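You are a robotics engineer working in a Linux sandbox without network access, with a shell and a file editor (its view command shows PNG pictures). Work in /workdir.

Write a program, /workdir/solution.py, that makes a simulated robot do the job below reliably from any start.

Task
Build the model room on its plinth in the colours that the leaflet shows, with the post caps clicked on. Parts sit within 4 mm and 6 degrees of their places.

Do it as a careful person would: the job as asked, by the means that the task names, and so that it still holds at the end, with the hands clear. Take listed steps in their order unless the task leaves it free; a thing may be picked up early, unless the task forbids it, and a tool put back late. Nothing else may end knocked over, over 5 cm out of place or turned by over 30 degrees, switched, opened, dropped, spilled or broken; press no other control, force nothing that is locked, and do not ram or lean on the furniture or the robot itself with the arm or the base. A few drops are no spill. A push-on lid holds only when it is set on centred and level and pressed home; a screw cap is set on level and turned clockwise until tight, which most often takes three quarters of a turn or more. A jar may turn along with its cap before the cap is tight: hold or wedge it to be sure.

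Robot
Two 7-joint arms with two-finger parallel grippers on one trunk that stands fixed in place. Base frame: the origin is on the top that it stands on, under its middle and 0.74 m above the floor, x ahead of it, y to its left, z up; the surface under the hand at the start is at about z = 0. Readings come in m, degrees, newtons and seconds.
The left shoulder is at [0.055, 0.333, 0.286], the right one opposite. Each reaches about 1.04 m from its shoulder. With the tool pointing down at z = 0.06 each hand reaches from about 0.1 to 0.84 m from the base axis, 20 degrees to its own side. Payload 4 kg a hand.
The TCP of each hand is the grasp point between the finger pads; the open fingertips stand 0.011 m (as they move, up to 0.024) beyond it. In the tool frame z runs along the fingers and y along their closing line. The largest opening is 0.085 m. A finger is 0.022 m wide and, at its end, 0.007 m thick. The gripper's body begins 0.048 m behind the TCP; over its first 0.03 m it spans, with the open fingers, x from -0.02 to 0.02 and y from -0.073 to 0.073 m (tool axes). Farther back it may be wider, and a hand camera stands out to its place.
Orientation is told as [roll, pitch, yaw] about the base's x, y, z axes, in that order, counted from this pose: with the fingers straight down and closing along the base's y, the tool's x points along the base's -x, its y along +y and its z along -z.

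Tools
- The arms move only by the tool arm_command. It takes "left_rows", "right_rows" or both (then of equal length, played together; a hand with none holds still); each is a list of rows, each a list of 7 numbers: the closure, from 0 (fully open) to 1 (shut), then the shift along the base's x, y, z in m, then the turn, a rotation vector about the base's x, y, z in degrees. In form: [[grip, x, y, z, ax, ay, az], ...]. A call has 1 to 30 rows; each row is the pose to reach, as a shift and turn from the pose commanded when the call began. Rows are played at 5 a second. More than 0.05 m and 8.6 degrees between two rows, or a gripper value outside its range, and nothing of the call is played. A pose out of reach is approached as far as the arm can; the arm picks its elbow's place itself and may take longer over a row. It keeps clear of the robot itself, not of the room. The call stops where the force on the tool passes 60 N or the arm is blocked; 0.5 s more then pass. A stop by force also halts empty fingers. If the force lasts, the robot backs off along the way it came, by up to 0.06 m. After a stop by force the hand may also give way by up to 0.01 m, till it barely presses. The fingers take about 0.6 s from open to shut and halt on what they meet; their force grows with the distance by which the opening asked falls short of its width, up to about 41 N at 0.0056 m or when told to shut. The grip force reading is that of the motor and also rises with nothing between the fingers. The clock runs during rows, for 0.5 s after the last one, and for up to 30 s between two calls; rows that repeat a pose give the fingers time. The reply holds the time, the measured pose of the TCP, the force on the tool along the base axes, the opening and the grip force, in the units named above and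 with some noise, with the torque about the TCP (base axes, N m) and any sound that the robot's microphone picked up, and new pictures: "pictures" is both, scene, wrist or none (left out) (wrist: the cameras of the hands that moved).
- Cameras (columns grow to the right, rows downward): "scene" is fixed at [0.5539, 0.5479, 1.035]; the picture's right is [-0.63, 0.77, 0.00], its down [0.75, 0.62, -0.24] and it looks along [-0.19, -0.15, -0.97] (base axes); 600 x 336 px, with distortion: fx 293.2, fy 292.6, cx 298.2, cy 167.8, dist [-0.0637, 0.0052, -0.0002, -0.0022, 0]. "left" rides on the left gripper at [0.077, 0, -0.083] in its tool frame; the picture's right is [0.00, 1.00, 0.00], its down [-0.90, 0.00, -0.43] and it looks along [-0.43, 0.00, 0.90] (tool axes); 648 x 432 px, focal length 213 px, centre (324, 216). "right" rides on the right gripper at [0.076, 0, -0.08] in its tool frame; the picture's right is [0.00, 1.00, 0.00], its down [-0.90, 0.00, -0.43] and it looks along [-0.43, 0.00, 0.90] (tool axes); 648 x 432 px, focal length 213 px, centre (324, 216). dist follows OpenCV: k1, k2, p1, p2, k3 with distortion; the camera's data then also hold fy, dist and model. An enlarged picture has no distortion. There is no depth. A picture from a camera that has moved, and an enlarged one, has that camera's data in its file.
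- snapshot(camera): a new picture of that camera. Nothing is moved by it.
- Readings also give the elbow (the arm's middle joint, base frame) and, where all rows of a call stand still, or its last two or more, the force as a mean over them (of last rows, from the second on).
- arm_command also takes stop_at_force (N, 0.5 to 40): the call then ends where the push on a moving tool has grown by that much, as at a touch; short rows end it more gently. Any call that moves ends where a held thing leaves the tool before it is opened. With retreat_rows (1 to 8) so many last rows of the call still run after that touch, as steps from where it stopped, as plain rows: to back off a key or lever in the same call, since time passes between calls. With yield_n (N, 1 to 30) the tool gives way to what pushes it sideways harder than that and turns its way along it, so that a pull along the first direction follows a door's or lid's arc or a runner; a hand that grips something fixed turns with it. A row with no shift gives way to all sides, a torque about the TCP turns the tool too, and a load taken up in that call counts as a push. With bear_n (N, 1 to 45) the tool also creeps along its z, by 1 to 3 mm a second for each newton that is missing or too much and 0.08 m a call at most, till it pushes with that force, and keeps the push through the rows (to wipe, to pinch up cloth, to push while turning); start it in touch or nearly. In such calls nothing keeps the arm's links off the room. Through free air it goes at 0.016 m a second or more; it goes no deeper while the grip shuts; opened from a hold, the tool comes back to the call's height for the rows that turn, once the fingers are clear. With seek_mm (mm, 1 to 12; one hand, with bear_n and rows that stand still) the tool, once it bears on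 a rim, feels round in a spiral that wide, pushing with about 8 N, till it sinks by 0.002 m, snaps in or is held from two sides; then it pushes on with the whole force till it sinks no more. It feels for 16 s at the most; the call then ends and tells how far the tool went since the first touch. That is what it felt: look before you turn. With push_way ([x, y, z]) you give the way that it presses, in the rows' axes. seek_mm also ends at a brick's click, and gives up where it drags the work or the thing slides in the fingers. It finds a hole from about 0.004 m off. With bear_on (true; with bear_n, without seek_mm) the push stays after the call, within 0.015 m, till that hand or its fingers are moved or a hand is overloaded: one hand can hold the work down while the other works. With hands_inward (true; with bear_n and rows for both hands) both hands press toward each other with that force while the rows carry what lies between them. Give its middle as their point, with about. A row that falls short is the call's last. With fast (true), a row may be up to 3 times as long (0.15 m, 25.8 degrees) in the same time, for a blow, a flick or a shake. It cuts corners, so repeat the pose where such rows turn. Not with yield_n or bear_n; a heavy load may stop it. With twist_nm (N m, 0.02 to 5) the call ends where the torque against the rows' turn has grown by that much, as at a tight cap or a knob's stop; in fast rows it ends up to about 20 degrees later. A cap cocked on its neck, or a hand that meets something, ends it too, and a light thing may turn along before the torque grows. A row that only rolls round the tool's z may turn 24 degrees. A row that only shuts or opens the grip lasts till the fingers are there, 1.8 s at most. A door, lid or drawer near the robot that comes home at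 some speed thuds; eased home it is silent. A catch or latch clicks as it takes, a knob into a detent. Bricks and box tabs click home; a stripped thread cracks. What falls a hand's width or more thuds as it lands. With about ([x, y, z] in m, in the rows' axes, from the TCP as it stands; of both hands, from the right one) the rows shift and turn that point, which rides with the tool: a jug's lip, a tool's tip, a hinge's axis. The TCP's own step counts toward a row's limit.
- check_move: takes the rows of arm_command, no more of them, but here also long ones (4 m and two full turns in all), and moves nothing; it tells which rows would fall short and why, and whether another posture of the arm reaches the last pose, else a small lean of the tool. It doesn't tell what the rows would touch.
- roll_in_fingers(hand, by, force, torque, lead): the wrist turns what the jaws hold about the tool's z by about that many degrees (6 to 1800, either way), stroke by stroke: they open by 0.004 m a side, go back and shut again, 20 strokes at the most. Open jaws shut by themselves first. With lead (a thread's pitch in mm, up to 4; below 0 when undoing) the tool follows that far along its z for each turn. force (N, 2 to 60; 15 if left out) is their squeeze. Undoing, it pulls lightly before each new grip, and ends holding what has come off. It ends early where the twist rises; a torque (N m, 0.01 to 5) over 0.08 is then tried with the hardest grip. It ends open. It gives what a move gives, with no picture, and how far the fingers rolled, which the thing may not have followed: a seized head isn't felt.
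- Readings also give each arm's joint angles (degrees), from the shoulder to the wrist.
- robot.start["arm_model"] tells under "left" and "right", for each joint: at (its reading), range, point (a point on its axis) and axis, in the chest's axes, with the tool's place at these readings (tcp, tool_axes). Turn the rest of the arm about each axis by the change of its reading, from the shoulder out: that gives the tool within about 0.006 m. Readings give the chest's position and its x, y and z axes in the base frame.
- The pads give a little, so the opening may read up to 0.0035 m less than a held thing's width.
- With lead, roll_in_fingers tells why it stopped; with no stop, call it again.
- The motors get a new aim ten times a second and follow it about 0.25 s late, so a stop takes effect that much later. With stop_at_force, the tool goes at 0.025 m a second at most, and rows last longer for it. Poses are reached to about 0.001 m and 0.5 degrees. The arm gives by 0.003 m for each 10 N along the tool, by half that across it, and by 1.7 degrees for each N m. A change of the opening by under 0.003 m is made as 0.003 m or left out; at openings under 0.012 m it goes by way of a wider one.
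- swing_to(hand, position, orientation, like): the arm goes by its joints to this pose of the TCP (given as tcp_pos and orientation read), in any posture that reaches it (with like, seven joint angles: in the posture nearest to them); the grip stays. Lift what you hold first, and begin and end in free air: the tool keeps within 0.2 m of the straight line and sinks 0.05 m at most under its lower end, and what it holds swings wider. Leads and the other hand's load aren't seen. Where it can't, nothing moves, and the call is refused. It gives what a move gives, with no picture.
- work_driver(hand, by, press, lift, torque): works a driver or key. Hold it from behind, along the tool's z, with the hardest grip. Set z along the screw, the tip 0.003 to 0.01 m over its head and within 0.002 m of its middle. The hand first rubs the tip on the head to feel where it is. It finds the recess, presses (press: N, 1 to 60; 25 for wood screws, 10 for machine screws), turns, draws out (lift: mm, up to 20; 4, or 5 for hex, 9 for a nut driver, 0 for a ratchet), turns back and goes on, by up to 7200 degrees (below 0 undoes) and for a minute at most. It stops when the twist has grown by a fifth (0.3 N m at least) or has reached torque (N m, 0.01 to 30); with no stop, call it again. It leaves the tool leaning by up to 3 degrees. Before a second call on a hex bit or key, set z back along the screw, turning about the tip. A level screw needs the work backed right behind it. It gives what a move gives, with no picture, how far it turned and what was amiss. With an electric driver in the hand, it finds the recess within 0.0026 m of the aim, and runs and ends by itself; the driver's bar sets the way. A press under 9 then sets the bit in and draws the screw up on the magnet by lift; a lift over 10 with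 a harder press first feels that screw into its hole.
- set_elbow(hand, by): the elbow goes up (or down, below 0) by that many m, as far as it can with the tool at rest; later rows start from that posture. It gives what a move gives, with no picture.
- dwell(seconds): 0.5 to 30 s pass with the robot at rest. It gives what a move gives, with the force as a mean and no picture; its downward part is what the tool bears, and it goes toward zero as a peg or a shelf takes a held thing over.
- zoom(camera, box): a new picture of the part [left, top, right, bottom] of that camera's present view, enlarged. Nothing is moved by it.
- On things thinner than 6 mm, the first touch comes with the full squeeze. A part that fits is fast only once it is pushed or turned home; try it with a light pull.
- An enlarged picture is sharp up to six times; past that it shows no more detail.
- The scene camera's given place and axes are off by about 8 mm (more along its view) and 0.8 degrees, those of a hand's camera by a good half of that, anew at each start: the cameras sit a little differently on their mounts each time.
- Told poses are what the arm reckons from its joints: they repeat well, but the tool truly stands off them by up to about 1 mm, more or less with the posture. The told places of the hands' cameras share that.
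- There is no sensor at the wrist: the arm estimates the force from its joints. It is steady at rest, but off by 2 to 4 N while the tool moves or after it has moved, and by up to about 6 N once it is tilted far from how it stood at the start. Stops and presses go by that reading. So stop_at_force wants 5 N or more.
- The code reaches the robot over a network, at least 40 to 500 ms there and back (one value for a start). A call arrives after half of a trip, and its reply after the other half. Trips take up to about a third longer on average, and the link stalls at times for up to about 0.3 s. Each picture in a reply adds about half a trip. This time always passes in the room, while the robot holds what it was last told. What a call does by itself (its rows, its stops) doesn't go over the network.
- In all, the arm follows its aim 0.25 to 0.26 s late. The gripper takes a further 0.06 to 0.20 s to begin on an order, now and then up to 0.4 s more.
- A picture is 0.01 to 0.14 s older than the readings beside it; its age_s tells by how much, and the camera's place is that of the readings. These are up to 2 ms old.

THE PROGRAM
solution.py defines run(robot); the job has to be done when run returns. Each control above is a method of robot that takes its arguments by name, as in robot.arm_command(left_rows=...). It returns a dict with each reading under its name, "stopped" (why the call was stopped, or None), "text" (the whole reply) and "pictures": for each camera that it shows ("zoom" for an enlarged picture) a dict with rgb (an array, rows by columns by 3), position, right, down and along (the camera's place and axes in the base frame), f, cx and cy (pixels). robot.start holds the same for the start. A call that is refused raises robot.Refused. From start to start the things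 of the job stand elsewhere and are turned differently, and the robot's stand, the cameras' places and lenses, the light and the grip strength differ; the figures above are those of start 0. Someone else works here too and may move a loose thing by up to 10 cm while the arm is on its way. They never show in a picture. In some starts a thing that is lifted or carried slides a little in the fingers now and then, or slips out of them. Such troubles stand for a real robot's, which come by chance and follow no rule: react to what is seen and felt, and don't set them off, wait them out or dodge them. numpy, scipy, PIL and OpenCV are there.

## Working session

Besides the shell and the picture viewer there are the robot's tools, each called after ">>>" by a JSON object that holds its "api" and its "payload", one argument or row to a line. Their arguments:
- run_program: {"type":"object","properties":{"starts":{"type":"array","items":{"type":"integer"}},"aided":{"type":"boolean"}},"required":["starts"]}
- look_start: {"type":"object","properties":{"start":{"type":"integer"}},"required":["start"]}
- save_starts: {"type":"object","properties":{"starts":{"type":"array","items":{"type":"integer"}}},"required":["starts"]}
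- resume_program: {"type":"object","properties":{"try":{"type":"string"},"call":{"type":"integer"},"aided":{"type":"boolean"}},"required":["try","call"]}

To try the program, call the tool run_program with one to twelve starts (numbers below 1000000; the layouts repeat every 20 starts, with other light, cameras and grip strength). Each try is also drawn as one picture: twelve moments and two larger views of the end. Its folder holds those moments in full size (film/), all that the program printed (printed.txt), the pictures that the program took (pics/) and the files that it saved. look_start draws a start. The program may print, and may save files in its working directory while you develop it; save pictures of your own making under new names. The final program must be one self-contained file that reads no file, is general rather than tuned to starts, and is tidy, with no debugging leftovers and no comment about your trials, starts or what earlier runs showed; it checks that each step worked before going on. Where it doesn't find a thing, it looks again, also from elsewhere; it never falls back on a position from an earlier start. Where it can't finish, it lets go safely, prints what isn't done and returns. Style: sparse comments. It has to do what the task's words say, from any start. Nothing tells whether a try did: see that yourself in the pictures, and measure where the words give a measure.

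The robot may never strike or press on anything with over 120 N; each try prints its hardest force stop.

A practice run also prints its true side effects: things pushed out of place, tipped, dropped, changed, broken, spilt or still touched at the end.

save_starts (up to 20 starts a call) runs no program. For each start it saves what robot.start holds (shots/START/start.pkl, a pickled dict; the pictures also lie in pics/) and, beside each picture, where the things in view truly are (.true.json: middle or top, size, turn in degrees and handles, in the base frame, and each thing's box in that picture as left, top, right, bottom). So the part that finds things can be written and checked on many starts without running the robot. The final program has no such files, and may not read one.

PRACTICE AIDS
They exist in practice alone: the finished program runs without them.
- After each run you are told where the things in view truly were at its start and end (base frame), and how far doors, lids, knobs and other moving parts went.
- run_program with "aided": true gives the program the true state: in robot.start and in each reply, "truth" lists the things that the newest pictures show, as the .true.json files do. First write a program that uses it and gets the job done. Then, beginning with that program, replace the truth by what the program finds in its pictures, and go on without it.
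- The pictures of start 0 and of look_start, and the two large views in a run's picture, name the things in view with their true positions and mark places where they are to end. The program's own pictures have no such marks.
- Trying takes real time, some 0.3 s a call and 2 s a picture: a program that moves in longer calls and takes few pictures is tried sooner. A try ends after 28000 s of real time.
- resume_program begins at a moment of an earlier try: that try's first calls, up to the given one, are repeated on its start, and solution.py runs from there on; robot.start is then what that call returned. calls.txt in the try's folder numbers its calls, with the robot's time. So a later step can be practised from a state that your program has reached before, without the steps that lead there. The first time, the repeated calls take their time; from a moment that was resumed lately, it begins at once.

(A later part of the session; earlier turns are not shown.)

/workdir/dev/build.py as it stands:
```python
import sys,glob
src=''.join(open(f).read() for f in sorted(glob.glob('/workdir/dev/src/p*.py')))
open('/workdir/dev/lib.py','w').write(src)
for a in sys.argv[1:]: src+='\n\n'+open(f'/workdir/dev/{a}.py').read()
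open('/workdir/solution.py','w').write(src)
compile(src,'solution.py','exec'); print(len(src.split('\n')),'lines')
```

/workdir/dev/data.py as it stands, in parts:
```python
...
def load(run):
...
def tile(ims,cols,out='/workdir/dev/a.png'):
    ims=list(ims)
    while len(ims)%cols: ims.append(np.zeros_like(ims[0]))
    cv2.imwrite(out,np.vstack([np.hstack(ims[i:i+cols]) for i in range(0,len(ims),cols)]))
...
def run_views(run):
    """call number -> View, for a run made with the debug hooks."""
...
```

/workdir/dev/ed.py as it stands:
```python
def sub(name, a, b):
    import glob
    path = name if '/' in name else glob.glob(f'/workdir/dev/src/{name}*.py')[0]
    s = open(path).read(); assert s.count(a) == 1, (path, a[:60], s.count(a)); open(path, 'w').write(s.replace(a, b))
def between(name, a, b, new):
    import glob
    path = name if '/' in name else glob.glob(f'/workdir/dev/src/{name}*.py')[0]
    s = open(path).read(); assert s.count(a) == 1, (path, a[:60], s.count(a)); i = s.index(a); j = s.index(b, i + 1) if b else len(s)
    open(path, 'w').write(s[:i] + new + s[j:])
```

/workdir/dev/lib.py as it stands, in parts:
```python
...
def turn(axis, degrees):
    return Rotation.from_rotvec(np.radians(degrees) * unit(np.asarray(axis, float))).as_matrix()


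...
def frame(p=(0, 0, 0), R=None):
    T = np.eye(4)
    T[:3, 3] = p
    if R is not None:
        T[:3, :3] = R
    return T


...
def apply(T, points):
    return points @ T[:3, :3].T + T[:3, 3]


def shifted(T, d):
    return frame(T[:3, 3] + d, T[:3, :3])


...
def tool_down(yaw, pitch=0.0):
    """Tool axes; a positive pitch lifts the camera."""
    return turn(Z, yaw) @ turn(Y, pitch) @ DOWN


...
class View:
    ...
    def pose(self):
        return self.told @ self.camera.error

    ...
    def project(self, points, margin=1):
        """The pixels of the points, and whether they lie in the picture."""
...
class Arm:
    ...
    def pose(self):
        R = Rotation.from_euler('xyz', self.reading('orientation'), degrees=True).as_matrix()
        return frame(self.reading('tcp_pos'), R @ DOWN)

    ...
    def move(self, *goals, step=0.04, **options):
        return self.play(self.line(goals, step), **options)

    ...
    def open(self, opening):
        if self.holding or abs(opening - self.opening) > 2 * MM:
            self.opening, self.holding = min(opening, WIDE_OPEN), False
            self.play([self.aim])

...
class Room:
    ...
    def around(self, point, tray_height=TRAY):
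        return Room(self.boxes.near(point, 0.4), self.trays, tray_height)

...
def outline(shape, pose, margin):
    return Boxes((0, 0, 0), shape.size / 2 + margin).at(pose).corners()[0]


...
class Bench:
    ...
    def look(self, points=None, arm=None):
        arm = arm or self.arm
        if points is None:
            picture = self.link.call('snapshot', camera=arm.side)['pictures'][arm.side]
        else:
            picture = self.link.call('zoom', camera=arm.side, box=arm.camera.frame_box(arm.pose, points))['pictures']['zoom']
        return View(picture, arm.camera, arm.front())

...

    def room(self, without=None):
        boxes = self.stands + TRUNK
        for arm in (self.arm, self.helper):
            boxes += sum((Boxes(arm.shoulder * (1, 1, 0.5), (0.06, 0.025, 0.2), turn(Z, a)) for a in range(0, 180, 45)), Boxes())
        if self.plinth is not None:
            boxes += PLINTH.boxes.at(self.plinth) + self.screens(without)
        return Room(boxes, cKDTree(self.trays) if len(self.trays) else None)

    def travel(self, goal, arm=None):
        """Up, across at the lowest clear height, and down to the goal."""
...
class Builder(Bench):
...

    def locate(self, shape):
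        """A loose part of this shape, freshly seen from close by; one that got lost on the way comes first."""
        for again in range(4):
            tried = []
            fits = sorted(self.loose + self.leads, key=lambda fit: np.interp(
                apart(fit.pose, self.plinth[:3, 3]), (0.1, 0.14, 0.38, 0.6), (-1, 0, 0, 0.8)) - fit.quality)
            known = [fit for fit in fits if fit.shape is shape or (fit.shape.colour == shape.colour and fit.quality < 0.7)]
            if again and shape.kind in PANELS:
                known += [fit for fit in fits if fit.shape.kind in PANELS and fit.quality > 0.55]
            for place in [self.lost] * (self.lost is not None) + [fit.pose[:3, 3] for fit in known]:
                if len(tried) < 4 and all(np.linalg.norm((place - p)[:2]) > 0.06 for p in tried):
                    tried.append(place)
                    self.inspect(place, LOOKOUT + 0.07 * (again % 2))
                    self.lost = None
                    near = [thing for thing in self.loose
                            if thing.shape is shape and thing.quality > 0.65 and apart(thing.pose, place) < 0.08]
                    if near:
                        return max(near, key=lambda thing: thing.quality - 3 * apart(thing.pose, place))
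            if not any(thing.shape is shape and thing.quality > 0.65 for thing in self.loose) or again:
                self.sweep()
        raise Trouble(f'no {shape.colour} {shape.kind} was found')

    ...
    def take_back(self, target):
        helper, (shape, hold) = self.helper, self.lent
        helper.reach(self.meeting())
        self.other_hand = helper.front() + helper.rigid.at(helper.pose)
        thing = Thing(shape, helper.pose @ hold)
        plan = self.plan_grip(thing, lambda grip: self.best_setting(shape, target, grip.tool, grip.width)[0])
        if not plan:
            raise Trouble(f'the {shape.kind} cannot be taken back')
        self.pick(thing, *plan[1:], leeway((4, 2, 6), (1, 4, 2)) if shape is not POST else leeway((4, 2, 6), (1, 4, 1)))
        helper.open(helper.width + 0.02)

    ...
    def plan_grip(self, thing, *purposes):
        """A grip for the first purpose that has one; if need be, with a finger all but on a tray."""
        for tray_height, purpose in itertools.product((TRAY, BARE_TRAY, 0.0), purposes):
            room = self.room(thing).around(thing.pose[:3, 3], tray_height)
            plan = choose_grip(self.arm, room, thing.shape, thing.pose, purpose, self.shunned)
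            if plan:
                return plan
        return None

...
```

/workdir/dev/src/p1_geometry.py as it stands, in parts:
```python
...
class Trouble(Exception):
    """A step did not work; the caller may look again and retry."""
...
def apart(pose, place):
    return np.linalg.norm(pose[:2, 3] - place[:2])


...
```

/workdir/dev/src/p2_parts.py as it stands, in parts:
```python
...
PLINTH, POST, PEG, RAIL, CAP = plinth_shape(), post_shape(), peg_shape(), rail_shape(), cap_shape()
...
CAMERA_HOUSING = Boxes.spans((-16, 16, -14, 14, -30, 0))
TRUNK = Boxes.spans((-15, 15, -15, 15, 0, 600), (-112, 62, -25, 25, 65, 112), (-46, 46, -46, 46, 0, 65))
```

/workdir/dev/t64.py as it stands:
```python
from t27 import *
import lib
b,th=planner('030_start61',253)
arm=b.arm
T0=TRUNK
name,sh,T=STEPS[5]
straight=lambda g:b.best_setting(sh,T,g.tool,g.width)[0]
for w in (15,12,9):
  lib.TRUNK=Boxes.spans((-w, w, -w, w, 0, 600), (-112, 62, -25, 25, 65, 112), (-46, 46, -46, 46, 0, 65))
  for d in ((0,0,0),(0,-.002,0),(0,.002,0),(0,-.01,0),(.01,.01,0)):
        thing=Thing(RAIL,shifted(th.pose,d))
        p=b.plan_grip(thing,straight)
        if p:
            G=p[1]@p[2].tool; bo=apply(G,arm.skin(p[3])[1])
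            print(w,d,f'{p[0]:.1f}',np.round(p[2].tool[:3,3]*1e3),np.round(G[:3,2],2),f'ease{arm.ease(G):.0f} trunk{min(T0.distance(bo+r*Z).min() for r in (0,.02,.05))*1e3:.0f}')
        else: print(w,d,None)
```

```bash
cd /workdir && cat runs/029_start21/printed.txt | head; grep -n " r " runs/029_start21/moves.txt | cut -c1-150 | head -20; grep -n "\[1[0-9][0-9]\]\|\[2[0-4][0-9]\]" runs/029_start21/log.txt | sed -n '22,60p' | cut -c1-130 | grep -v measure_
```

```text
blue dado panel: the dado has shifted too far in the fingers
blue dado panel: the part slipped out of the fingers
green dado panel: the part slipped out of the fingers
green dado panel: the right hand did not get where it was sent
The model room is built.
1:[1] arm r  (359.9,-330.2,330.4) F (-0.2,1.0,1.0) w 0.0851   J(23,-2,23,104,1,78,119)
108:[178] arm r  (360.1,-329.9,330.5) F (-0.2,1.2,0.1) w 0.0851   J(23,-2,22,104,1,78,119)
113:[183] arm r  (360.1,-329.9,330.5) F (-0.3,1.2,0.0) w 0.0851   J(23,-2,22,104,1,78,119)
126:[200] arm r  (370.7,-157.0,330.5) F (0.7,0.2,-2.5) w 0.0364   J(15,6,27,116,-50,78,-5)
127:[201] arm r  (380.4,-0.3,279.7) F (2.6,4.0,-2.7) w 0.0364   J(15,44,16,131,-95,100,-96)
128:[203] arm r  (379.1,60.2,279.7) F (1.5,1.7,-3.3) w 0.0364   J(22,44,11,130,-105,96,-98)
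129:[204] arm r stop=7 (379.5,99.7,279.3) F (2.4,1.7,-2.6) w 0.0364   J(27,44,9,127,-112,93,-100)
130:[205] arm r  (379.4,99.8,279.2) F (2.0,2.5,-2.4) w 0.0059   J(27,44,9,127,-112,93,-100)
133:[208] arm r  (379.8,100.3,280.5) F (2.4,2.7,-2.3) w 0.0059   J(35,45,20,127,-113,100,-14)
138:[214] arm r  (380.1,100.0,280.3) F (1.6,2.0,-2.2) w 0.0259   J(35,45,20,127,-113,100,-14)
139:[215] arm r  (380.0,100.0,280.2) F (1.6,2.0,-2.2) w 0.0458   J(35,45,20,127,-113,100,-14)
140:[216] arm r  (379.9,9.8,280.5) F (1.9,2.7,-4.1) w 0.0458   J(18,44,17,131,-96,101,-8)
141:[217] arm r  (359.9,-329.8,330.4) F (0.4,3.9,-1.6) w 0.0458   J(23,-2,23,104,0,78,-7)
173:[258] arm r  (360.3,-330.1,330.4) F (0.4,2.4,-1.3) w 0.0458 the held thing left the tool; the commanded pose is now the measured o  J(23,-2,23,104
174:[259] arm r  (359.7,-329.7,330.2) F (0.2,2.5,-1.0) w 0.0458   J(23,-2,22,104,1,78,-7)
426:[594] arm r  (359.6,-329.7,330.1) F (0.5,2.8,-0.9) w 0.0458   J(22,-2,22,104,1,78,-7)
65:[169]  slide_in -> False tcp(421.3,380.4,200.3) seat(420.7,379.8,76.1) (0.024,) true(421,388,161)y87t15
69:[179] put_aside left
70:[182]   > arm l stop=7 (109.5,823.4,66.4) F (-0.5,-0.5,2.1) w 0.0 the held thing left the tool; the commanded pose is now the m
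71:[182]  !! put_aside Dropped('the part slipped out of the fingers')
72:[185] do =========== blue dado panel t=440 cpu=77
73:[192]  inspect -> 
75:[192]  pick dado/blu q1.11 s0.92 n366 (132.1,821.2,3.9)y84.2t90.0 true(132,819,3)y-96t90 grip(0,-21,0) pitch90 cost0.8 open58
76:[197]  pick -> w0.042
77:[198]  hand_over 
79:[207]  hand_over -> w0.056 0.0059
80:[207]  take_back 
81:[208]   pick (379.2,154.0,280.4) true(379,153,281)y-90t0 grip(0,0,20) pitch0 cost1.2 open22
82:[213]   pick -> w0.0059
83:[214]  take_back -> w0.0059 0.0259
86:[231]  slide_in -> True tcp(420.9,379.1,87.9) seat(420.7,379.3,64.0) (0.024,) true(420,379,66)y88t0
87:[239]  find_in_place -> off(-0.4,0.1,0.2)t0.5 seat(421.1,380.1,43.4) true(420,380,43)y88t0
88:[245]  press_home -> -0.1 clicks0 true(420,380,43)y88t0
90:[245] do =========== green dado panel t=559 cpu=84
```

```bash
cd /workdir/dev && sed -i 's/for w in (15,12,9):/for w in (15,):/; s/w, 0, 600)/w, 0, 250)/; s/(.01,.01,0)):/(.01,.01,0),(0,-.02,0),(0,.02,0),(-.02,0,0),(.02,0,0),(.02,-.02,0)):/' t64.py && python3 t64.py
```

```text
15 (0, 0, 0) 5.0 [ 7.  0. 22.] [ 0.    0.34 -0.94] ease5 trunk-9
15 (0, -0.002, 0) 5.3 [ 7.  0. 22.] [ 0.    0.34 -0.94] ease6 trunk-11
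15 (0, 0.002, 0) 4.9 [ 7.  0. 22.] [ 0.    0.34 -0.94] ease4 trunk-7
15 (0, -0.01, 0) 6.2 [22.  0. 22.] [ 0.    0.34 -0.94] ease3 trunk-4
15 (0.01, 0.01, 0) 5.6 [-8.  0. 22.] [ 0.    0.34 -0.94] ease6 trunk-13
15 (0, -0.02, 0) 7.4 [22.  0. 22.] [ 0.    0.34 -0.94] ease7 trunk-11
15 (0, 0.02, 0) 4.4 [-8.  0. 22.] [ 0.    0.34 -0.94] ease3 trunk-4
15 (-0.02, 0, 0) 4.8 [ 7.  0. 22.] [ 0.    0.34 -0.94] ease7 trunk-9
15 (0.02, 0, 0) None
15 (0.02, -0.02, 0) None
```

```bash
cd /workdir/dev && python3 - <<'E'
from ed import *
sub('p2',"(-15, 15, -15, 15, 0, 600), (-112, 62, -25, 25, 65, 112), (-46, 46, -46, 46, 0, 65))","(-15, 15, -15, 15, 0, 250), (-112, 62, -25, 25, 65, 112), (-46, 46, -46, 46, 0, 65))  # its foot")
E
cd ..; cat dev/lg.sh; dev/lg.sh 030_start54 405 452 165 | head -50; grep -h "60\b.*N\|passes\|force" runs/030_start5[09]/log.txt | cut -c1-200
```

```text
#!/bin/bash
# lg.sh RUN from to : compact log
f=runs/$1/log.txt
awk -F'[][]' -v a=${2:-0} -v b=${3:-99999} '{if ($0 ~ /^\[[0-9]+\]/) n=$2; if (n>=a && n<=b) print}' $f | grep -v "arm_com . {} " | sed -e 's/{"left joints.*//' -e 's/stopped in row [0-9]* (left hand): the force on the tool changed/TOUCH/' | cut -c1-${4:-200}
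[407]    > arm l  (330.6,450.7,188.7) F (-4.6,-0.8,16.5) w 0.0  snap
[408]  press_home -> -0.4 clicks1 true(330,450,157)y22t0
[408] do =========== post cap 3 t=919 cpu=82
[414]  inspect -> 
       cap/gol q1.08 s0.85 n168 (240.2,525.1,11.9)y-0.0t22.0 true(241,525,12)y-100t23
[414]  pick cap/gol q1.08 s0.85 n168 (240.2,525.1,11.9)y-0.0t22.0 true(241,525,12)y-100t23 grip(8,0,14) pitch25 cost0.5 open40
[420]  pick -> w0.0234
[425]  measure_hold -> cap/gol q0.98 s0.81 n66 (462.8,297.0,186.8)y176.3t6.5 true(464,297,192)y75t1 hold(-3.4,0.5,20.7)(0.0,-18.5,-0.1)
[425]  measure_pegs -> (-72.2,-72.4)
[428]  measure_hold -> cap/gol q0.91 s0.83 n64 (466.5,296.9,196.6)y176.2t5.9 true(467,297,198)y75t7 hold(-0.9,-0.1,17.3)(0.0,-24.2,-0.1)
[428]  measure_pegs -> (-72.2,-72.4)
[431]  measure_hold -> cap/gol q0.99 s0.84 n64 (464.0,296.6,188.1)y176.3t5.8 true(465,296,194)y75t2 hold(-3.2,-0.0,20.8)(0.0,-18.3,-0.1)
[431]  measure_pegs -> (-72.2,-72.4)
[434]  measure_hold -> cap/gol q0.93 s0.82 n64 (466.4,296.3,197.2)y176.3t6.0 true(467,296,198)y75t7 hold(-0.9,0.2,16.9)(0.0,-24.2,-0.1)
[434]  measure_pegs -> (-72.2,-72.4)
[437]  measure_hold -> cap/gol q0.99 s0.83 n66 (463.5,296.4,188.8)y175.9t5.8 true(465,296,194)y74t2 hold(-3.2,0.3,21.0)(0.0,-18.3,-0.1)
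[437]  measure_pegs -> (-72.2,-72.4)
[440]  measure_hold -> cap/gol q0.92 s0.82 n64 (465.7,296.8,197.4)y176.3t5.8 true(466,297,198)y75t7 hold(-0.7,0.1,17.4)(0.0,-24.0,-0.1)
[440]  measure_pegs -> (-72.2,-72.4)
[440]  !! do Trouble('the cap could not be lined up')
[442] do =========== post cap 3 t=977 cpu=87
[445]  measure_hold -> cap/gol q1.00 s0.84 n64 (463.2,296.8,188.7)y176.0t5.5 true(465,296,195)y74t2 hold(-3.4,-0.0,20.5)(0.0,-18.6,-0.1)
[445]  measure_pegs -> (-72.2,-72.4)
[448]  measure_hold -> cap/gol q0.93 s0.83 n64 (466.6,296.9,197.1)y176.1t5.7 true(467,296,198)y74t7 hold(-0.7,0.1,17.6)(0.0,-24.1,-0.1)
[448]  measure_pegs -> (-72.2,-72.4)
[451]  measure_hold -> cap/gol q0.93 s0.81 n64 (464.5,296.7,193.0)y176.0t0.3 true(465,296,194)y74t2 hold(-0.6,-0.1,17.1)(0.0,-23.9,-0.1)
[451]  measure_pegs -> (-72.2,-72.4)
[156]    > arm r  (325.3,-314.9,87.9) F (-0.6,0.6,0.3) w 0.0 the force on the tool passed its limit at 60 N (the readings are from  
[29]   > arm l bear=20 (388.4,392.3,46.3) F (0.0,1.8,2.6) w 0.0 the force on the tool passed its limit at 60 N (the readings are from  
```

```bash
cd /workdir; awk -F'[][]' '$2>=153 && $2<=158' runs/030_start50/moves.txt | cut -c1-170;  awk -F'[][]' '$2>=26 && $2<=36' runs/030_start59/moves.txt | cut -c1-170; grep -l "passed its limit" runs/02*/log.txt runs/030*/log.txt | wc -l;  grep -H "passed its limit" runs/02[4-9]*/log.txt | cut -c1-120; cd dev; python3 - <<'E'
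from data import *
ims=[cv2.imread(f) for f in sorted(glob.glob('../runs/030_start54/o042[458]_hold.jpg')+glob.glob('../runs/030_start54/o0427_hold.jpg'))]
tile([cv2.resize(i,(648,432)) for i in ims],2)
E
```

```text
[154] arm r  (324.4,-315.1,101.5) F (-1.7,0.3,-0.2) w 0.0   J(3,16,0,136,0,28,-123)
[155] arm r stop=7 (325.3,-314.9,87.9) F (-0.5,0.1,0.2) w 0.0 TOUCH  J(3,19,0,137,-0,24,-123)
[156] arm r  (325.3,-314.9,87.9) F (-0.6,0.6,0.3) w 0.0 the force on the tool passed its limit at 60 N (the readings are from   J(3,19,0,137,-0,24,-123)
[157] arm r  (325.4,-315.0,87.9) F (-1.2,0.2,5.3) w 0.0   J(3,19,0,137,-0,24,-123)
[158] arm r  (325.4,-314.9,87.8) F (-2.2,-0.9,13.5) w 0.0   J(4,19,0,137,-0,24,-123)
[26] arm l  (382.4,388.7,64.3) F (-0.2,0.4,2.8) w 0.0   J(-13,28,-3,127,4,25,-53)
[27] arm l stop=7 (382.7,389.7,45.9) F (0.2,1.2,2.8) w 0.0 TOUCH  J(-12,31,-2,128,4,21,-53)
[28] arm l  (382.8,389.7,45.8) F (-0.5,1.2,7.9) w 0.0   J(-12,31,-2,128,4,21,-53)
[29] arm l bear=20 (388.4,392.3,46.3) F (0.0,1.8,2.6) w 0.0 the force on the tool passed its limit at 60 N (the readings are from   J(-13,31,-3,126,4,23,-53)
[30] arm l  (388.6,392.5,86.8) F (-0.4,-0.2,1.1) w 0.0   J(-14,25,-3,125,3,31,-52)
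[31] arm l  (342.6,368.2,299.4) F (0.4,0.5,2.6) w 0.0   J(-13,-2,-6,110,0,72,0)
[33] arm l  (287.2,543.8,204.7) F (-0.8,0.5,0.7) w 0.0   J(-32,8,13,119,-2,54,-112)
[35] arm l  (287.8,542.5,204.5) F (-0.4,0.8,-0.1) w 0.0   J(-46,8,-3,118,0,53,-1)
3
```

View /workdir/dev/a.png

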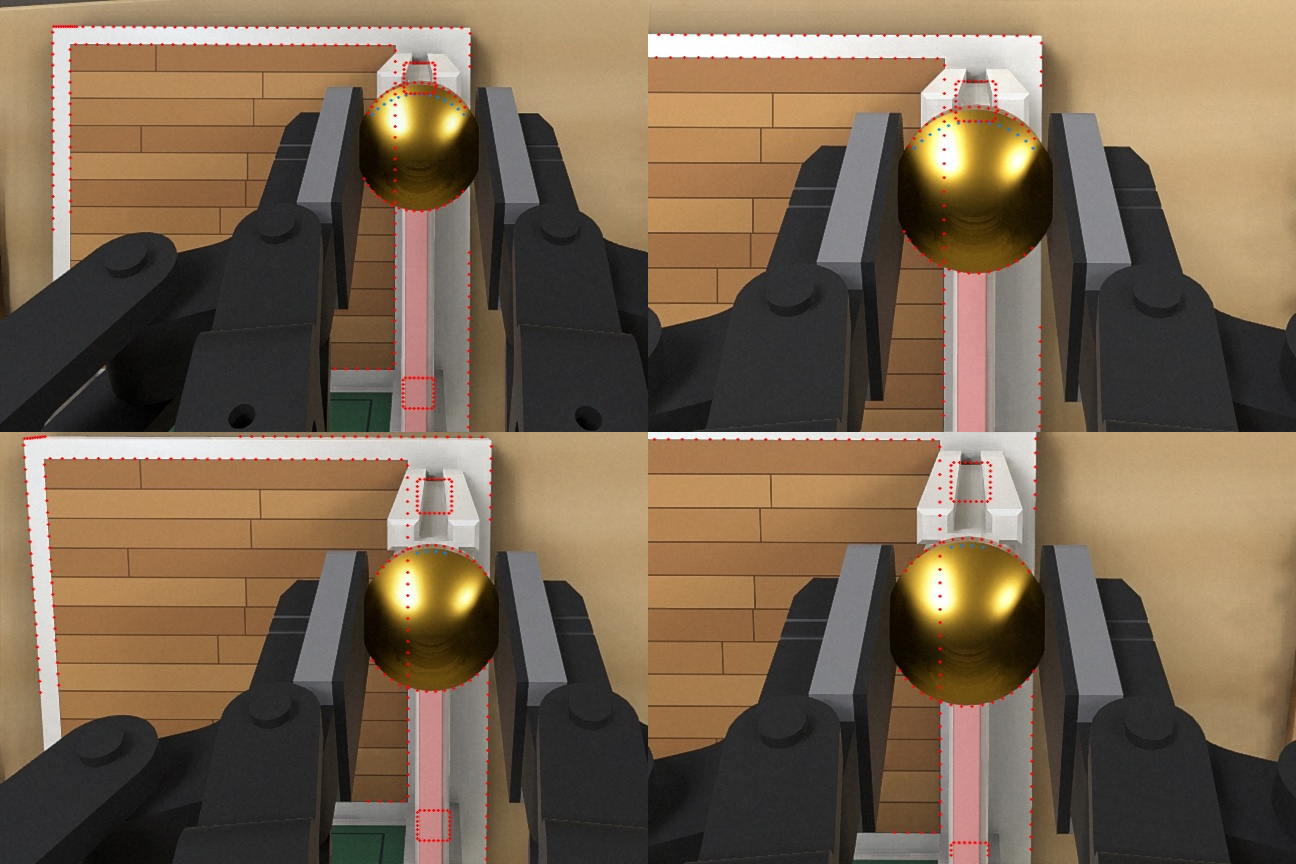

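```bash
cd /workdir; ls runs/030_start50 | grep -v "^o0" ; sed -n '156p' runs/030_start50/calls.txt | cut -c1-300; grep -H "passed its limit" runs/0[12]*/log.txt | cut -c1-330; dev/lg.sh 030_start57 62 92 170; dev/lg.sh 030_start57 222 256 170 | grep -v pegs
```

```text
calls.txt
film
film.png
log.txt
meta.pkl
moves.txt
pics
printed.txt
solution.py
156 363.9 s arm_command
runs/022_start19/log.txt:[589]    > arm l  (255.5,423.1,185.7) F (-0.1,-0.7,2.5) w 0.0 the force on the tool passed its limit at 60 N (the readings are from  
[63]  inspect -> 
       cap/gol q1.04 s0.82 n134 (323.2,546.0,16.3)y0.1t2.6 true(324,546,17)y32t0
       post/whi q0.94 s0.76 n279 (279.5,536.2,91.0)y0.0t0.0 true(280,536,90)y90t0
       post/whi q0.86 s0.70 n204 (279.4,589.9,90.8)y-0.4t0.0 true(280,590,90)y90t0
[63]  pick post/whi q0.94 s0.76 n279 (279.5,536.2,91.0)y0.0t0.0 true(280,536,90)y90t0 grip(0,0,44) pitch0 cost0.0 open38
[68]  pick -> w0.0221
[72]  measure_hold -> post/whi q0.27 s0.41 n154 (305.9,264.7,123.2)y-64.5t0.2 true(306,264,122)y115t0 hold(-0.5,0.0,44.2)(-0.0,-0.1,-0.3)
[77]   measure_hold -> post/whi q0.20 s0.34 n121 (306.1,264.4,103.1)y-64.6t5.4 true(309,260,103)y115t0 hold(3.1,-0.3,44.9)(-0.2,5.1,-0.2)
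[79]  plant -> False tcp(304.7,266.1,146.9) seat(305.9,266.2,130.2) () true(308,261,103)y114t5
[83]  measure_hold -> post/whi q0.77 s0.62 n157 (303.0,264.1,124.9)y-154.8t3.6 true(303,263,124)y25t3 hold(0.3,-0.1,43.2)(-0.2,1.3,-0.3)
[86]  measure_hold -> post/whi q0.69 s0.57 n154 (307.0,265.7,123.9)y-154.7t0.2 true(307,265,123)y25t0 hold(0.3,-0.2,43.0)(-0.1,1.3,-0.3)
[91]   measure_hold -> post/whi q0.74 s0.61 n117 (302.2,262.6,103.0)y-154.6t0.3 true(303,262,103)y25t0 hold(-0.3,-0.4,44.2)(-0.1,1.4,-0.3)
[223]  pick -> w0.012
[227]  measure_hold -> rail/whi q0.75 s0.75 n108 (365.0,373.3,183.9)y-64.9t0.4 true(366,372,182)y115t1 hold(16.8,0.6,21.3)(0.0,-4.5,-0.1)
[230]  slide_in -> False tcp(414.4,374.7,174.1) seat(413.2,375.2,90.8) (0,) true(408,389,153)y115t2
[234]  measure_hold -> rail/whi q0.73 s0.73 n106 (364.9,372.7,183.6)y-64.6t0.5 true(366,371,181)y115t2 hold(16.8,0.2,20.8)(0.0,-5.2,-0.1)
[237]  slide_in -> False tcp(413.9,374.8,174.5) seat(413.3,374.9,90.0) (0,) true(407,390,153)y115t2
[241]  measure_hold -> rail/whi q0.73 s0.73 n107 (364.9,372.1,182.4)y-64.7t0.7 true(366,370,180)y115t2 hold(16.6,0.6,20.8)(0.0,-5.9,-0.0)
[244]  slide_in -> False tcp(413.8,374.4,173.0) seat(413.5,375.0,90.1) (0,) true(407,390,152)y115t3
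[248]  measure_hold -> rail/whi q0.78 s0.78 n107 (364.9,372.0,180.7)y-64.9t3.1 true(366,370,180)y115t3 hold(16.0,0.3,22.6)(0.0,-9.1,-0.0)
[251]  measure_hold -> rail/whi q0.84 s0.84 n105 (365.2,371.2,181.6)y-64.9t1.1 true(365,370,182)y115t0 hold(14.8,0.3,24.4)(-0.0,-10.1,0.1)
```

```bash
cd /workdir; grep -n "rail\|hand_over\|take_back" runs/030_start56/log.txt | cut -c1-150 | sed -n 1,40p | grep -v "^[0-9]*: " | tail -22; python3 - <<'E'
import json,glob
for s in (2,11,13,16,18):
    for f in glob.glob(f'/workdir/shots/{s}/pics/*.true.json'):
        t=json.load(open(f)); t=t if isinstance(t,list) else t.get('things',t)
        r=[{k:v for k,v in x.items() if k not in('box',)} for x in t if x['name']=='dado rail']
        if len(r)==2: print(s,r[1]); break
E
```

```text
1:[26]  sweep -> cap/go1.15(469,507) cap/go1.10(338,556) rail/wh1.08(395,590) post/wh1.06(280,536) wall/ye1.02(265,71) wall/pi1.01(353,66) cap/go0.99(
66:[205] do =========== left dado rail t=429 cpu=63
71:[212]  pick rail/whi q1.11 s0.92 n375 (394.9,590.3,15.1)y-90.0t0.0 true(395,590,15)y90t0 grip(0,0,21) pitch0 cost0.7 open28
73:[221]  measure_hold -> rail/whi q0.84 s0.84 n103 (366.9,334.1,182.8)y-87.7t0.8 true(367,334,184)y92t0 hold(1.1,-0.2,21.2)(-0.3,-0.6,-0.1)
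78:[240] do =========== right dado rail t=487 cpu=69
81:[247]  pick rail/whi q1.03 s0.88 n328 (480.3,616.4,6.1)y97.1t90.0 true(480,616,6)y97t90 grip(-45,-23,0) pitch90 cost3.3 open30
83:[253]  hand_over 
84:[258]   measure_hold -> rail/whi q0.90 s0.76 n79 (380.7,153.8,280.1)y-90.0t89.8 true(380,153,280)y-90t90 hold(45.5,-0.8,22.1)(-0.5,-127.3,-127.2)
85:[263]  hand_over -> w0.028 0.012
86:[263]  take_back 
89:[271]  take_back -> w0.012 0.0316
90:[277]  measure_hold -> rail/whi q0.97 s0.77 n102 (341.2,306.3,182.2)y-177.9t0.4 true(341,305,183)y-178t180 hold(0.7,-0.1,19.4)(-0.0,0.1,-0.0)
2 {'name': 'dado rail', 'centre': [0.485, 0.57, 0.006], 'size': [0.13, 0.012, 0.014], 'yaw': 81.0, 'tilt': 90, 'foot_top_z': [0.0, 0.012]}
11 {'name': 'dado rail', 'centre': [0.478, 0.523, 0.006], 'size': [0.13, 0.012, 0.014], 'yaw': -94.0, 'tilt': 90, 'foot_top_z': [0.0, 0.012]}
13 {'name': 'dado rail', 'centre': [0.478, 0.674, 0.006], 'size': [0.13, 0.012, 0.014], 'yaw': 85.0, 'tilt': 90, 'foot_top_z': [0.0, 0.012]}
16 {'name': 'dado rail', 'centre': [0.48, 0.616, 0.006], 'size': [0.13, 0.012, 0.014], 'yaw': 97.0, 'tilt': 90, 'foot_top_z': [0.0, 0.012]}
18 {'name': 'dado rail', 'centre': [0.426, 0.675, 0.014], 'size': [0.13, 0.012, 0.014], 'yaw': -148.0, 'tilt': 11, 'foot_top_z': [-0.001, 0.029]}
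```

```bash
cd /workdir/dev; cat > t65.py <<'E'
from data import *
V=run_views('030_start56')
ims=[]
def crop(v,p,r=.075,size=(640,300)):
    P=np.array([p+(x,y,z) for x in(-r,r) for y in(-r,r) for z in (0,)]); px,_=v.project(np.array([p,p+(0,.068,0),p-(0,.068,0),p+(.02,0,0),p-(.02,0,0)]))
    lo,hi=px.min(0)-10,px.max(0)+10; lo=np.maximum(lo,0).astype(int); hi=hi.astype(int)
    im=v.rgb[lo[1]:hi[1],lo[0]:hi[0],::-1]
    k=min(size[0]/im.shape[1],size[1]/im.shape[0]); im=cv2.resize(im,None,fx=k,fy=k,interpolation=cv2.INTER_CUBIC)
    out=np.zeros((size[1],size[0],3),np.uint8); out[:im.shape[0],:im.shape[1]]=im[:size[1],:size[0]]; return out
ns=[n for n in V if 240<n<260]; print(ns)
for n in ns:
    v=V[n]
    ims.append(crop(v,np.array([.48,.616,.006])) if n<252 else cv2.resize(v.rgb[...,::-1],(640,427))[60:360])
ns=[n for n in V if 263<n<280]; print(ns)
ims+=[cv2.resize(V[n].rgb[...,::-1],(640,427))[60:360] for n in ns]
tile(ims[:8],2)
E
python3 t65.py
```

```text
[242, 245, 247, 249, 258]
[267, 276, 277]
```

View /workdir/dev/a.png

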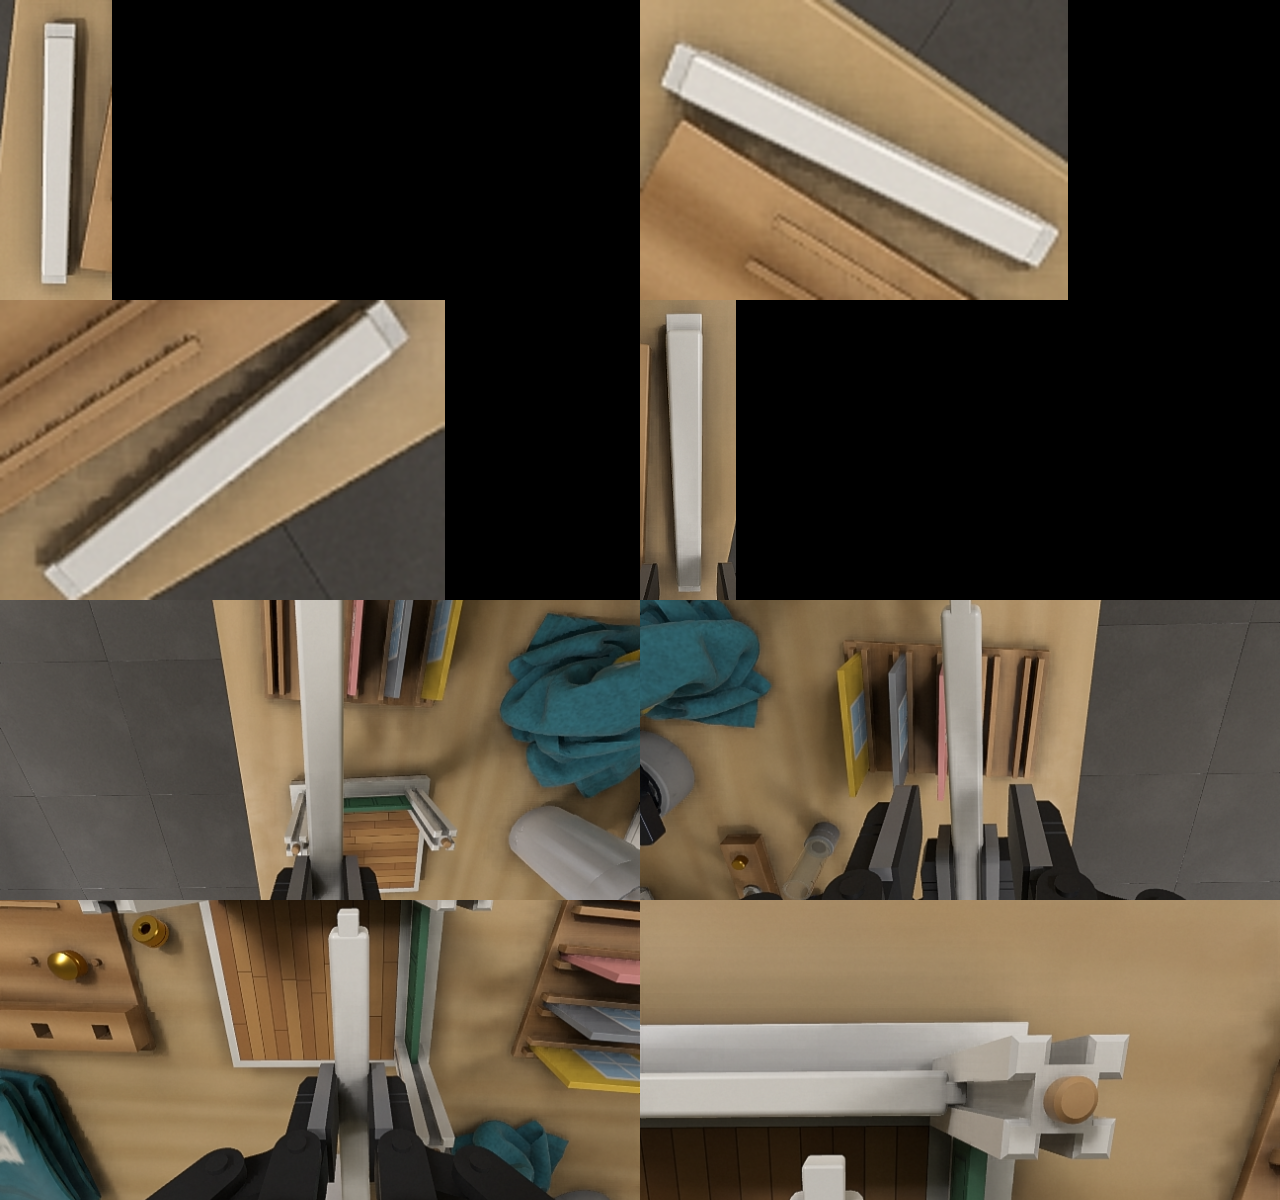

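```bash
cd /workdir; cat dev/exp_base.py | head -40; awk -F'[][]' '$2>=247 && $2<=252' runs/030_start56/moves.txt | cut -c1-140
```

```text
import numpy as np
LOG = open('log.txt', 'w')
def say(*a): print(*a, file=LOG, flush=True)
def tr(r, name, p):
    ts = [t for t in r.get('truth', []) if t['name'] == name]
    if not ts: return name + ' none'
    t = min(ts, key=lambda t: np.linalg.norm(np.array(t['centre'])[:2] - np.array(p)[:2]))
    return f"{name[-6:]} {np.round(np.array(t['centre']) * 1e3).astype(int).tolist()} y{t['yaw']:.0f} t{t['tilt']}"
def st(r):
    return (f"t{r['time']:.1f} tcp{np.round(np.array(r['left_tcp_pos']) * 1e3, 1).tolist()} o{r['left_orientation']} F{r['left_wrist_force']} T{r['left_wrist_torque']} w{r['left_grip_width']} stop={r['stopped']}")
def extra(r):
    return {a: b for a, b in r.items() if not a.startswith(('left', 'right', 'chest')) and a not in ('time', 'text', 'pictures', 'truth', 'stopped')}
def go(robot, g, d, n=1, **k):
    k.setdefault('pictures', 'none')
    d = np.array(d, float) * 1e-3
    return robot.arm_command(left_rows=[[g, *map(float, d * (i + 1) / n), 0, 0, 0] for i in range(n)], **k)
[248] arm l  (485.4,572.2,47.0) F (-2.3,0.3,-2.2) w 0.03   J(-10,46,32,98,-32,46,-41)
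[250] arm l  (485.2,570.7,47.1) F (-1.9,0.2,-2.4) w 0.03   J(-10,46,32,98,-32,46,-41)
[251] arm l stop=7 (484.4,570.9,28.3) F (-1.9,0.0,-0.6) w 0.0295   J(-10,47,31,98,-33,44,-40)
[252] arm l  (484.4,570.9,28.5) F (-2.0,0.0,-0.3) w 0.014   J(-10,47,31,98,-33,44,-40)
```

```bash
cd /workdir; cat > dev/probe.py <<'E'
def run(robot):
    b = Builder(robot); arm = b.arm
    arm.opening = arm.width
    rail = frame((0.4803, 0.6164, 0.006), turn(Z, 97.1))
    b.travel(shifted(arm.aim, 0.06 * Z))
    for i, (x, yaw, ahead) in enumerate(((0.062, 97.1 + 180, 0.06), (-0.062, 97.1 + 180, 0.09), (0.062, 97.1 + 180, 0.015), (0, 97.1 + 180, 0.05))):
        p = apply(rail, np.array([x, 0, 0]))
        T = frame(p - ahead * rail[:3, 0] + 0.05 * Z, tool_down(yaw))
        arm.move(shifted(T, 0.03 * Z), T)
        v = b.look(outline(CAP, frame(p), 0.001))
        cv2.imwrite(f'z{i}.png', v.rgb[..., ::-1])
E
python3 dev/build.py probe
```

```text
2070 lines
```

>>> {"api": "resume_program", "payload": {
  "try": "030_start56",
  "call": 248,
  "aided": true
}}

```text
start 56: the program crashed; ended at 511 s after 0 calls; force stops 0; side effects: none; picture: runs/031_start56/film.png
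truly, at the start (base frame, m): model plinth middle [0.29, 0.358, 0.011], turned -177.0 degrees; grooved post middle [0.28, 0.536, 0.085], turned 90.0 degrees; grooved post middle [0.28, 0.59, 0.085], turned 90.0 degrees; grooved post middle [0.28, 0.644, 0.085], turned 90.0 degrees; green dado panel middle [0.396, 0.062, 0.029], turned 86.0 degrees; blue dado panel middle [0.44, 0.059, 0.029], turned 86.0 degrees; dado rail middle [0.395, 0.59, 0.015], turned 90.0 degrees; dado rail middle [0.48, 0.616, 0.006], turned 97.0 degrees; yellow window wall middle [0.265, 0.07, 0.042], turned 86.0 degrees; pink clock wall middle [0.353, 0.065, 0.042], turned 86.0 degrees; post cap middle [0.366, 0.479, 0.01], turned 9.0 degrees; post cap middle [0.338, 0.556, 0.017], turned 94.0 degrees; post cap middle [0.47, 0.506, 0.013], turned 4.0 degrees; grey window wall middle [0.309, 0.068, 0.042], turned 86.0 degrees; wall panel rack middle [0.353, 0.065, 0.01], turned 86.0 degrees; pump barrel middle [0.19, -0.1, 0.048], turned 90.0 degrees
truly, at the end (base frame, m): model plinth middle [0.34, 0.333, 0.011], turned -178.0 degrees; grooved post middle [0.414, 0.263, 0.08], turned 92.0 degrees; grooved post middle [0.27, 0.258, 0.08], turned 1.0 degrees; grooved post middle [0.41, 0.407, 0.08], turned 3.0 degrees; green dado panel middle [0.342, 0.26, 0.043], turned -178.0 degrees; blue dado panel middle [0.412, 0.334, 0.043], turned -88.0 degrees; dado rail middle [0.413, 0.335, 0.071], turned 92.0 degrees; dado rail middle [0.48, 0.616, 0.006], turned 97.0 degrees; yellow window wall middle [0.265, 0.07, 0.042], turned 86.0 degrees; pink clock wall middle [0.353, 0.065, 0.042], turned 86.0 degrees; post cap middle [0.366, 0.479, 0.01], turned 9.0 degrees; post cap middle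 [0.338, 0.556, 0.017], turned 94.0 degrees; post cap middle [0.469, 0.506, 0.012], turned 4.0 degrees; post rack middle [0.355, 0.59, 0.014], turned 90.0 degrees; dose collar middle [0.23, -0.255, 0.007], turned 90.0 degrees; plunger knob middle [0.227, -0.18, 0.013], turned 90.0 degrees
Traceback (most recent call last):
  File "solution.py", line 2060, in run
    b = Builder(robot); arm = b.arm
  File "solution.py", line 1535, in __init__
    super().__init__(robot)
    ~~~~~~~~~~~~~~~~^^^^^^^
  File "solution.py", line 1274, in __init__
    self.arm, self.helper = Arm(self.link, 'left'), Arm(self.link, 'right')
                            ~~~^^^^^^^^^^^^^^^^^^^
  File "solution.py", line 857, in __init__
    self.camera = Camera(start['pictures'][side], self.pose)
                         ~~~~~~~~~~~~~~~~~^^^^^^
KeyError: 'left'
```

```bash
cd /workdir; sed -i "s/^    b = Builder(robot); arm = b.arm/    robot.start['pictures'] = {s: robot.snapshot(camera=s)['pictures'][s] for s in ('left', 'right')}\n    b = Builder(robot); arm = b.arm/" dev/probe.py; python3 dev/build.py probe
```

```text
2071 lines
```

>>> {"api": "resume_program", "payload": {
  "try": "030_start56",
  "call": 248,
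  "aided": true
}}

```text
start 56: the program ran to its end; ended at 520 s after 11 calls; force stops 0; side effects: none; picture: runs/032_start56/film.png
truly, at the start (base frame, m): model plinth middle [0.29, 0.358, 0.011], turned -177.0 degrees; grooved post middle [0.28, 0.536, 0.085], turned 90.0 degrees; grooved post middle [0.28, 0.59, 0.085], turned 90.0 degrees; grooved post middle [0.28, 0.644, 0.085], turned 90.0 degrees; green dado panel middle [0.396, 0.062, 0.029], turned 86.0 degrees; blue dado panel middle [0.44, 0.059, 0.029], turned 86.0 degrees; dado rail middle [0.395, 0.59, 0.015], turned 90.0 degrees; dado rail middle [0.48, 0.616, 0.006], turned 97.0 degrees; yellow window wall middle [0.265, 0.07, 0.042], turned 86.0 degrees; pink clock wall middle [0.353, 0.065, 0.042], turned 86.0 degrees; post cap middle [0.366, 0.479, 0.01], turned 9.0 degrees; post cap middle [0.338, 0.556, 0.017], turned 94.0 degrees; post cap middle [0.47, 0.506, 0.013], turned 4.0 degrees; grey window wall middle [0.309, 0.068, 0.042], turned 86.0 degrees; wall panel rack middle [0.353, 0.065, 0.01], turned 86.0 degrees; pump barrel middle [0.19, -0.1, 0.048], turned 90.0 degrees
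truly, at the end (base frame, m): model plinth middle [0.34, 0.333, 0.011], turned -178.0 degrees; grooved post middle [0.414, 0.263, 0.08], turned 92.0 degrees; grooved post middle [0.27, 0.258, 0.08], turned 1.0 degrees; grooved post middle [0.41, 0.407, 0.08], turned 3.0 degrees; green dado panel middle [0.342, 0.26, 0.043], turned -178.0 degrees; dado rail middle [0.48, 0.616, 0.006], turned 97.0 degrees; yellow window wall middle [0.265, 0.07, 0.042], turned 86.0 degrees; pink clock wall middle [0.353, 0.065, 0.042], turned 86.0 degrees; post cap middle [0.366, 0.479, 0.01], turned 9.0 degrees; post cap middle [0.338, 0.556, 0.017], turned 94.0 degrees; post cap middle [0.469, 0.506, 0.012], turned 4.0 degrees; post rack middle [0.355, 0.59, 0.014], turned 90.0 degrees; dose collar middle [0.23, -0.255, 0.007], turned 90.0 degrees; plunger knob middle [0.227, -0.18, 0.013], turned 90.0 degrees; barrel cap middle [0.16, -0.22, 0.009], turned 90.0 degrees; stirring paddle middle [0.085, -0.245, 0.061], turned 90.0 degrees
```

```bash
cd /workdir/dev; python3 build.py >/dev/null; python3 - <<'E'
from data import *
tile([cv2.resize(cv2.imread(f'../runs/032_start56/z{i}.png'),(648,432)) for i in range(4)],2)
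E
```

```text
(no output)
```

View /workdir/dev/a.png

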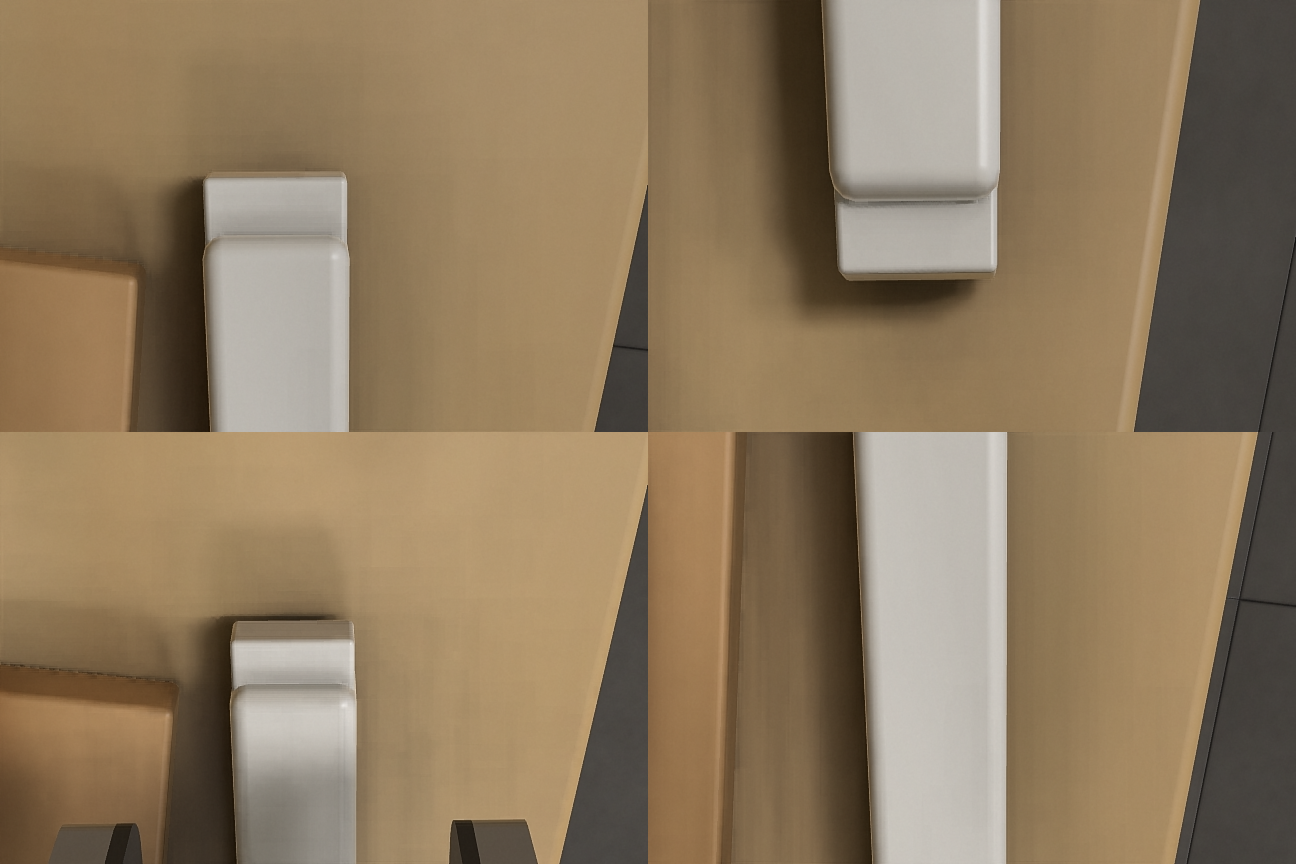

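```bash
cd /workdir; grep -n "find_plinth\|=====\|set_up\|drag" runs/029_start43/log.txt | cut -c1-150 | head -12; cat dev/ed.py; cat dev/src/p1_geometry.py | sed -n 1,40p
```

```text
2:[26] set_up -> left plinth(354.6,352.6,0.0)y29.0 true(355,353,0)y29t0 cam(1.6,3.8,4.2)(-0.23,-0.46,-0.47)
3:[26] drag (427.9,368.6,46.0) pitch0 by(21.5,4.7,0.0)
4:[29] find_plinth 
5:[31] find_plinth -> (352.2,285.2,-0.2) true(352,285,0)y30t0
6:[31] drag (426.3,273.8,45.8) pitch0 by(29.7,-4.6,0.0)
7:[36] find_plinth 
8:[38] find_plinth -> (378.2,280.5,-0.0) true(378,281,0)y31t0
9:[38] do =========== post 1 t=106 cpu=33
23:[69] do =========== post 2 t=180 cpu=39
37:[99] do =========== post 3 t=263 cpu=45
49:[130] do =========== blue dado panel t=336 cpu=52
62:[170] do =========== green dado panel t=422 cpu=59
def sub(name, a, b):
    import glob
    path = name if '/' in name else glob.glob(f'/workdir/dev/src/{name}*.py')[0]
    s = open(path).read(); assert s.count(a) == 1, (path, a[:60], s.count(a)); open(path, 'w').write(s.replace(a, b))
def between(name, a, b, new):
    import glob
    path = name if '/' in name else glob.glob(f'/workdir/dev/src/{name}*.py')[0]
    s = open(path).read(); assert s.count(a) == 1, (path, a[:60], s.count(a)); i = s.index(a); j = s.index(b, i + 1) if b else len(s)
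    open(path, 'w').write(s[:i] + new + s[j:])
"""Builds the model room: posts, dado panels, dado rails, walls and post caps, in the leaflet's order."""
import collections
import contextlib
import functools
import itertools

import cv2
import numpy as np
from scipy import ndimage
from scipy.spatial import cKDTree
from scipy.spatial.transform import Rotation

MM = 1e-3
X, Y, Z = np.eye(3)
DOWN = np.diag([-1.0, 1.0, -1.0])


class Trouble(Exception):
    """A step did not work; the caller may look again and retry."""


class Dropped(Trouble):
    """The part is no longer between the fingers."""


class Askew(Trouble):
    """The part is held in a way that is of no use."""


# ---------------------------------------------------------------- geometry

def unit(v):
    return v / (np.linalg.norm(v, axis=-1, keepdims=True) + 1e-12)


def turn(axis, degrees):
    return Rotation.from_rotvec(np.radians(degrees) * unit(np.asarray(axis, float))).as_matrix()


def rotvec(R):
```

```bash
cd /workdir/dev && python3 - <<'E'
from ed import *
sub('p6',"""    def room(self, without=None):
        boxes = self.stands + TRUNK
""","""    def room(self, without=None, stands=True):
        boxes = self.stands + TRUNK if stands else TRUNK
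""")
sub('p7',"""if need be, with a finger all but on a tray.\"\"\"""","""if need be, one that leaves it to touch to find the racks.\"\"\"""")
sub('p7',"room = self.room(thing).around(thing.pose[:3, 3], tray_height)","room = self.room(thing, stands=tray_height > 0).around(thing.pose[:3, 3], tray_height)")
between('p7',"    def locate(self, shape):","            known = [fit",'''    def rank(self, fit):
        """Low for a part that is best taken next: well seen, in the model's way, and not tried in vain."""
        tries = sum(apart(T, fit.pose[:3, 3]) < 0.03 for T in self.shunned)
        return np.interp(apart(fit.pose, self.plinth[:3, 3]), (0.1, 0.14, 0.38, 0.6), (-1, 0, 0, 0.8)) + 0.1 * tries - fit.quality

    def locate(self, shape):
        """A loose part of this shape, freshly seen from close by; one that got lost on the way comes first."""
        for again in range(4):
            tried, fits = [], sorted(self.loose + self.leads, key=self.rank)
''')
sub('p7',"""        if not plan:
            raise Trouble(f'the hand has no room to take""","""        if not plan:
            self.shunned.append(thing.pose)
            raise Trouble(f'the hand has no room to take""")
E
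grep -n "__add__\|__iadd__" -A4 src/p1_geometry.py; python3 build.py
```

```text
149:    def __add__(self, other):
150-        return Boxes(np.vstack([self.centre, other.centre]), np.vstack([self.half, other.half]),
151-                     np.vstack([self.R, other.R]))
152-
153-    def at(self, T):
2061 lines
```

```bash
cd /workdir; python3 dev/build.py debug; cp solution.py dev/sol_033.py
```

```text
2194 lines
```

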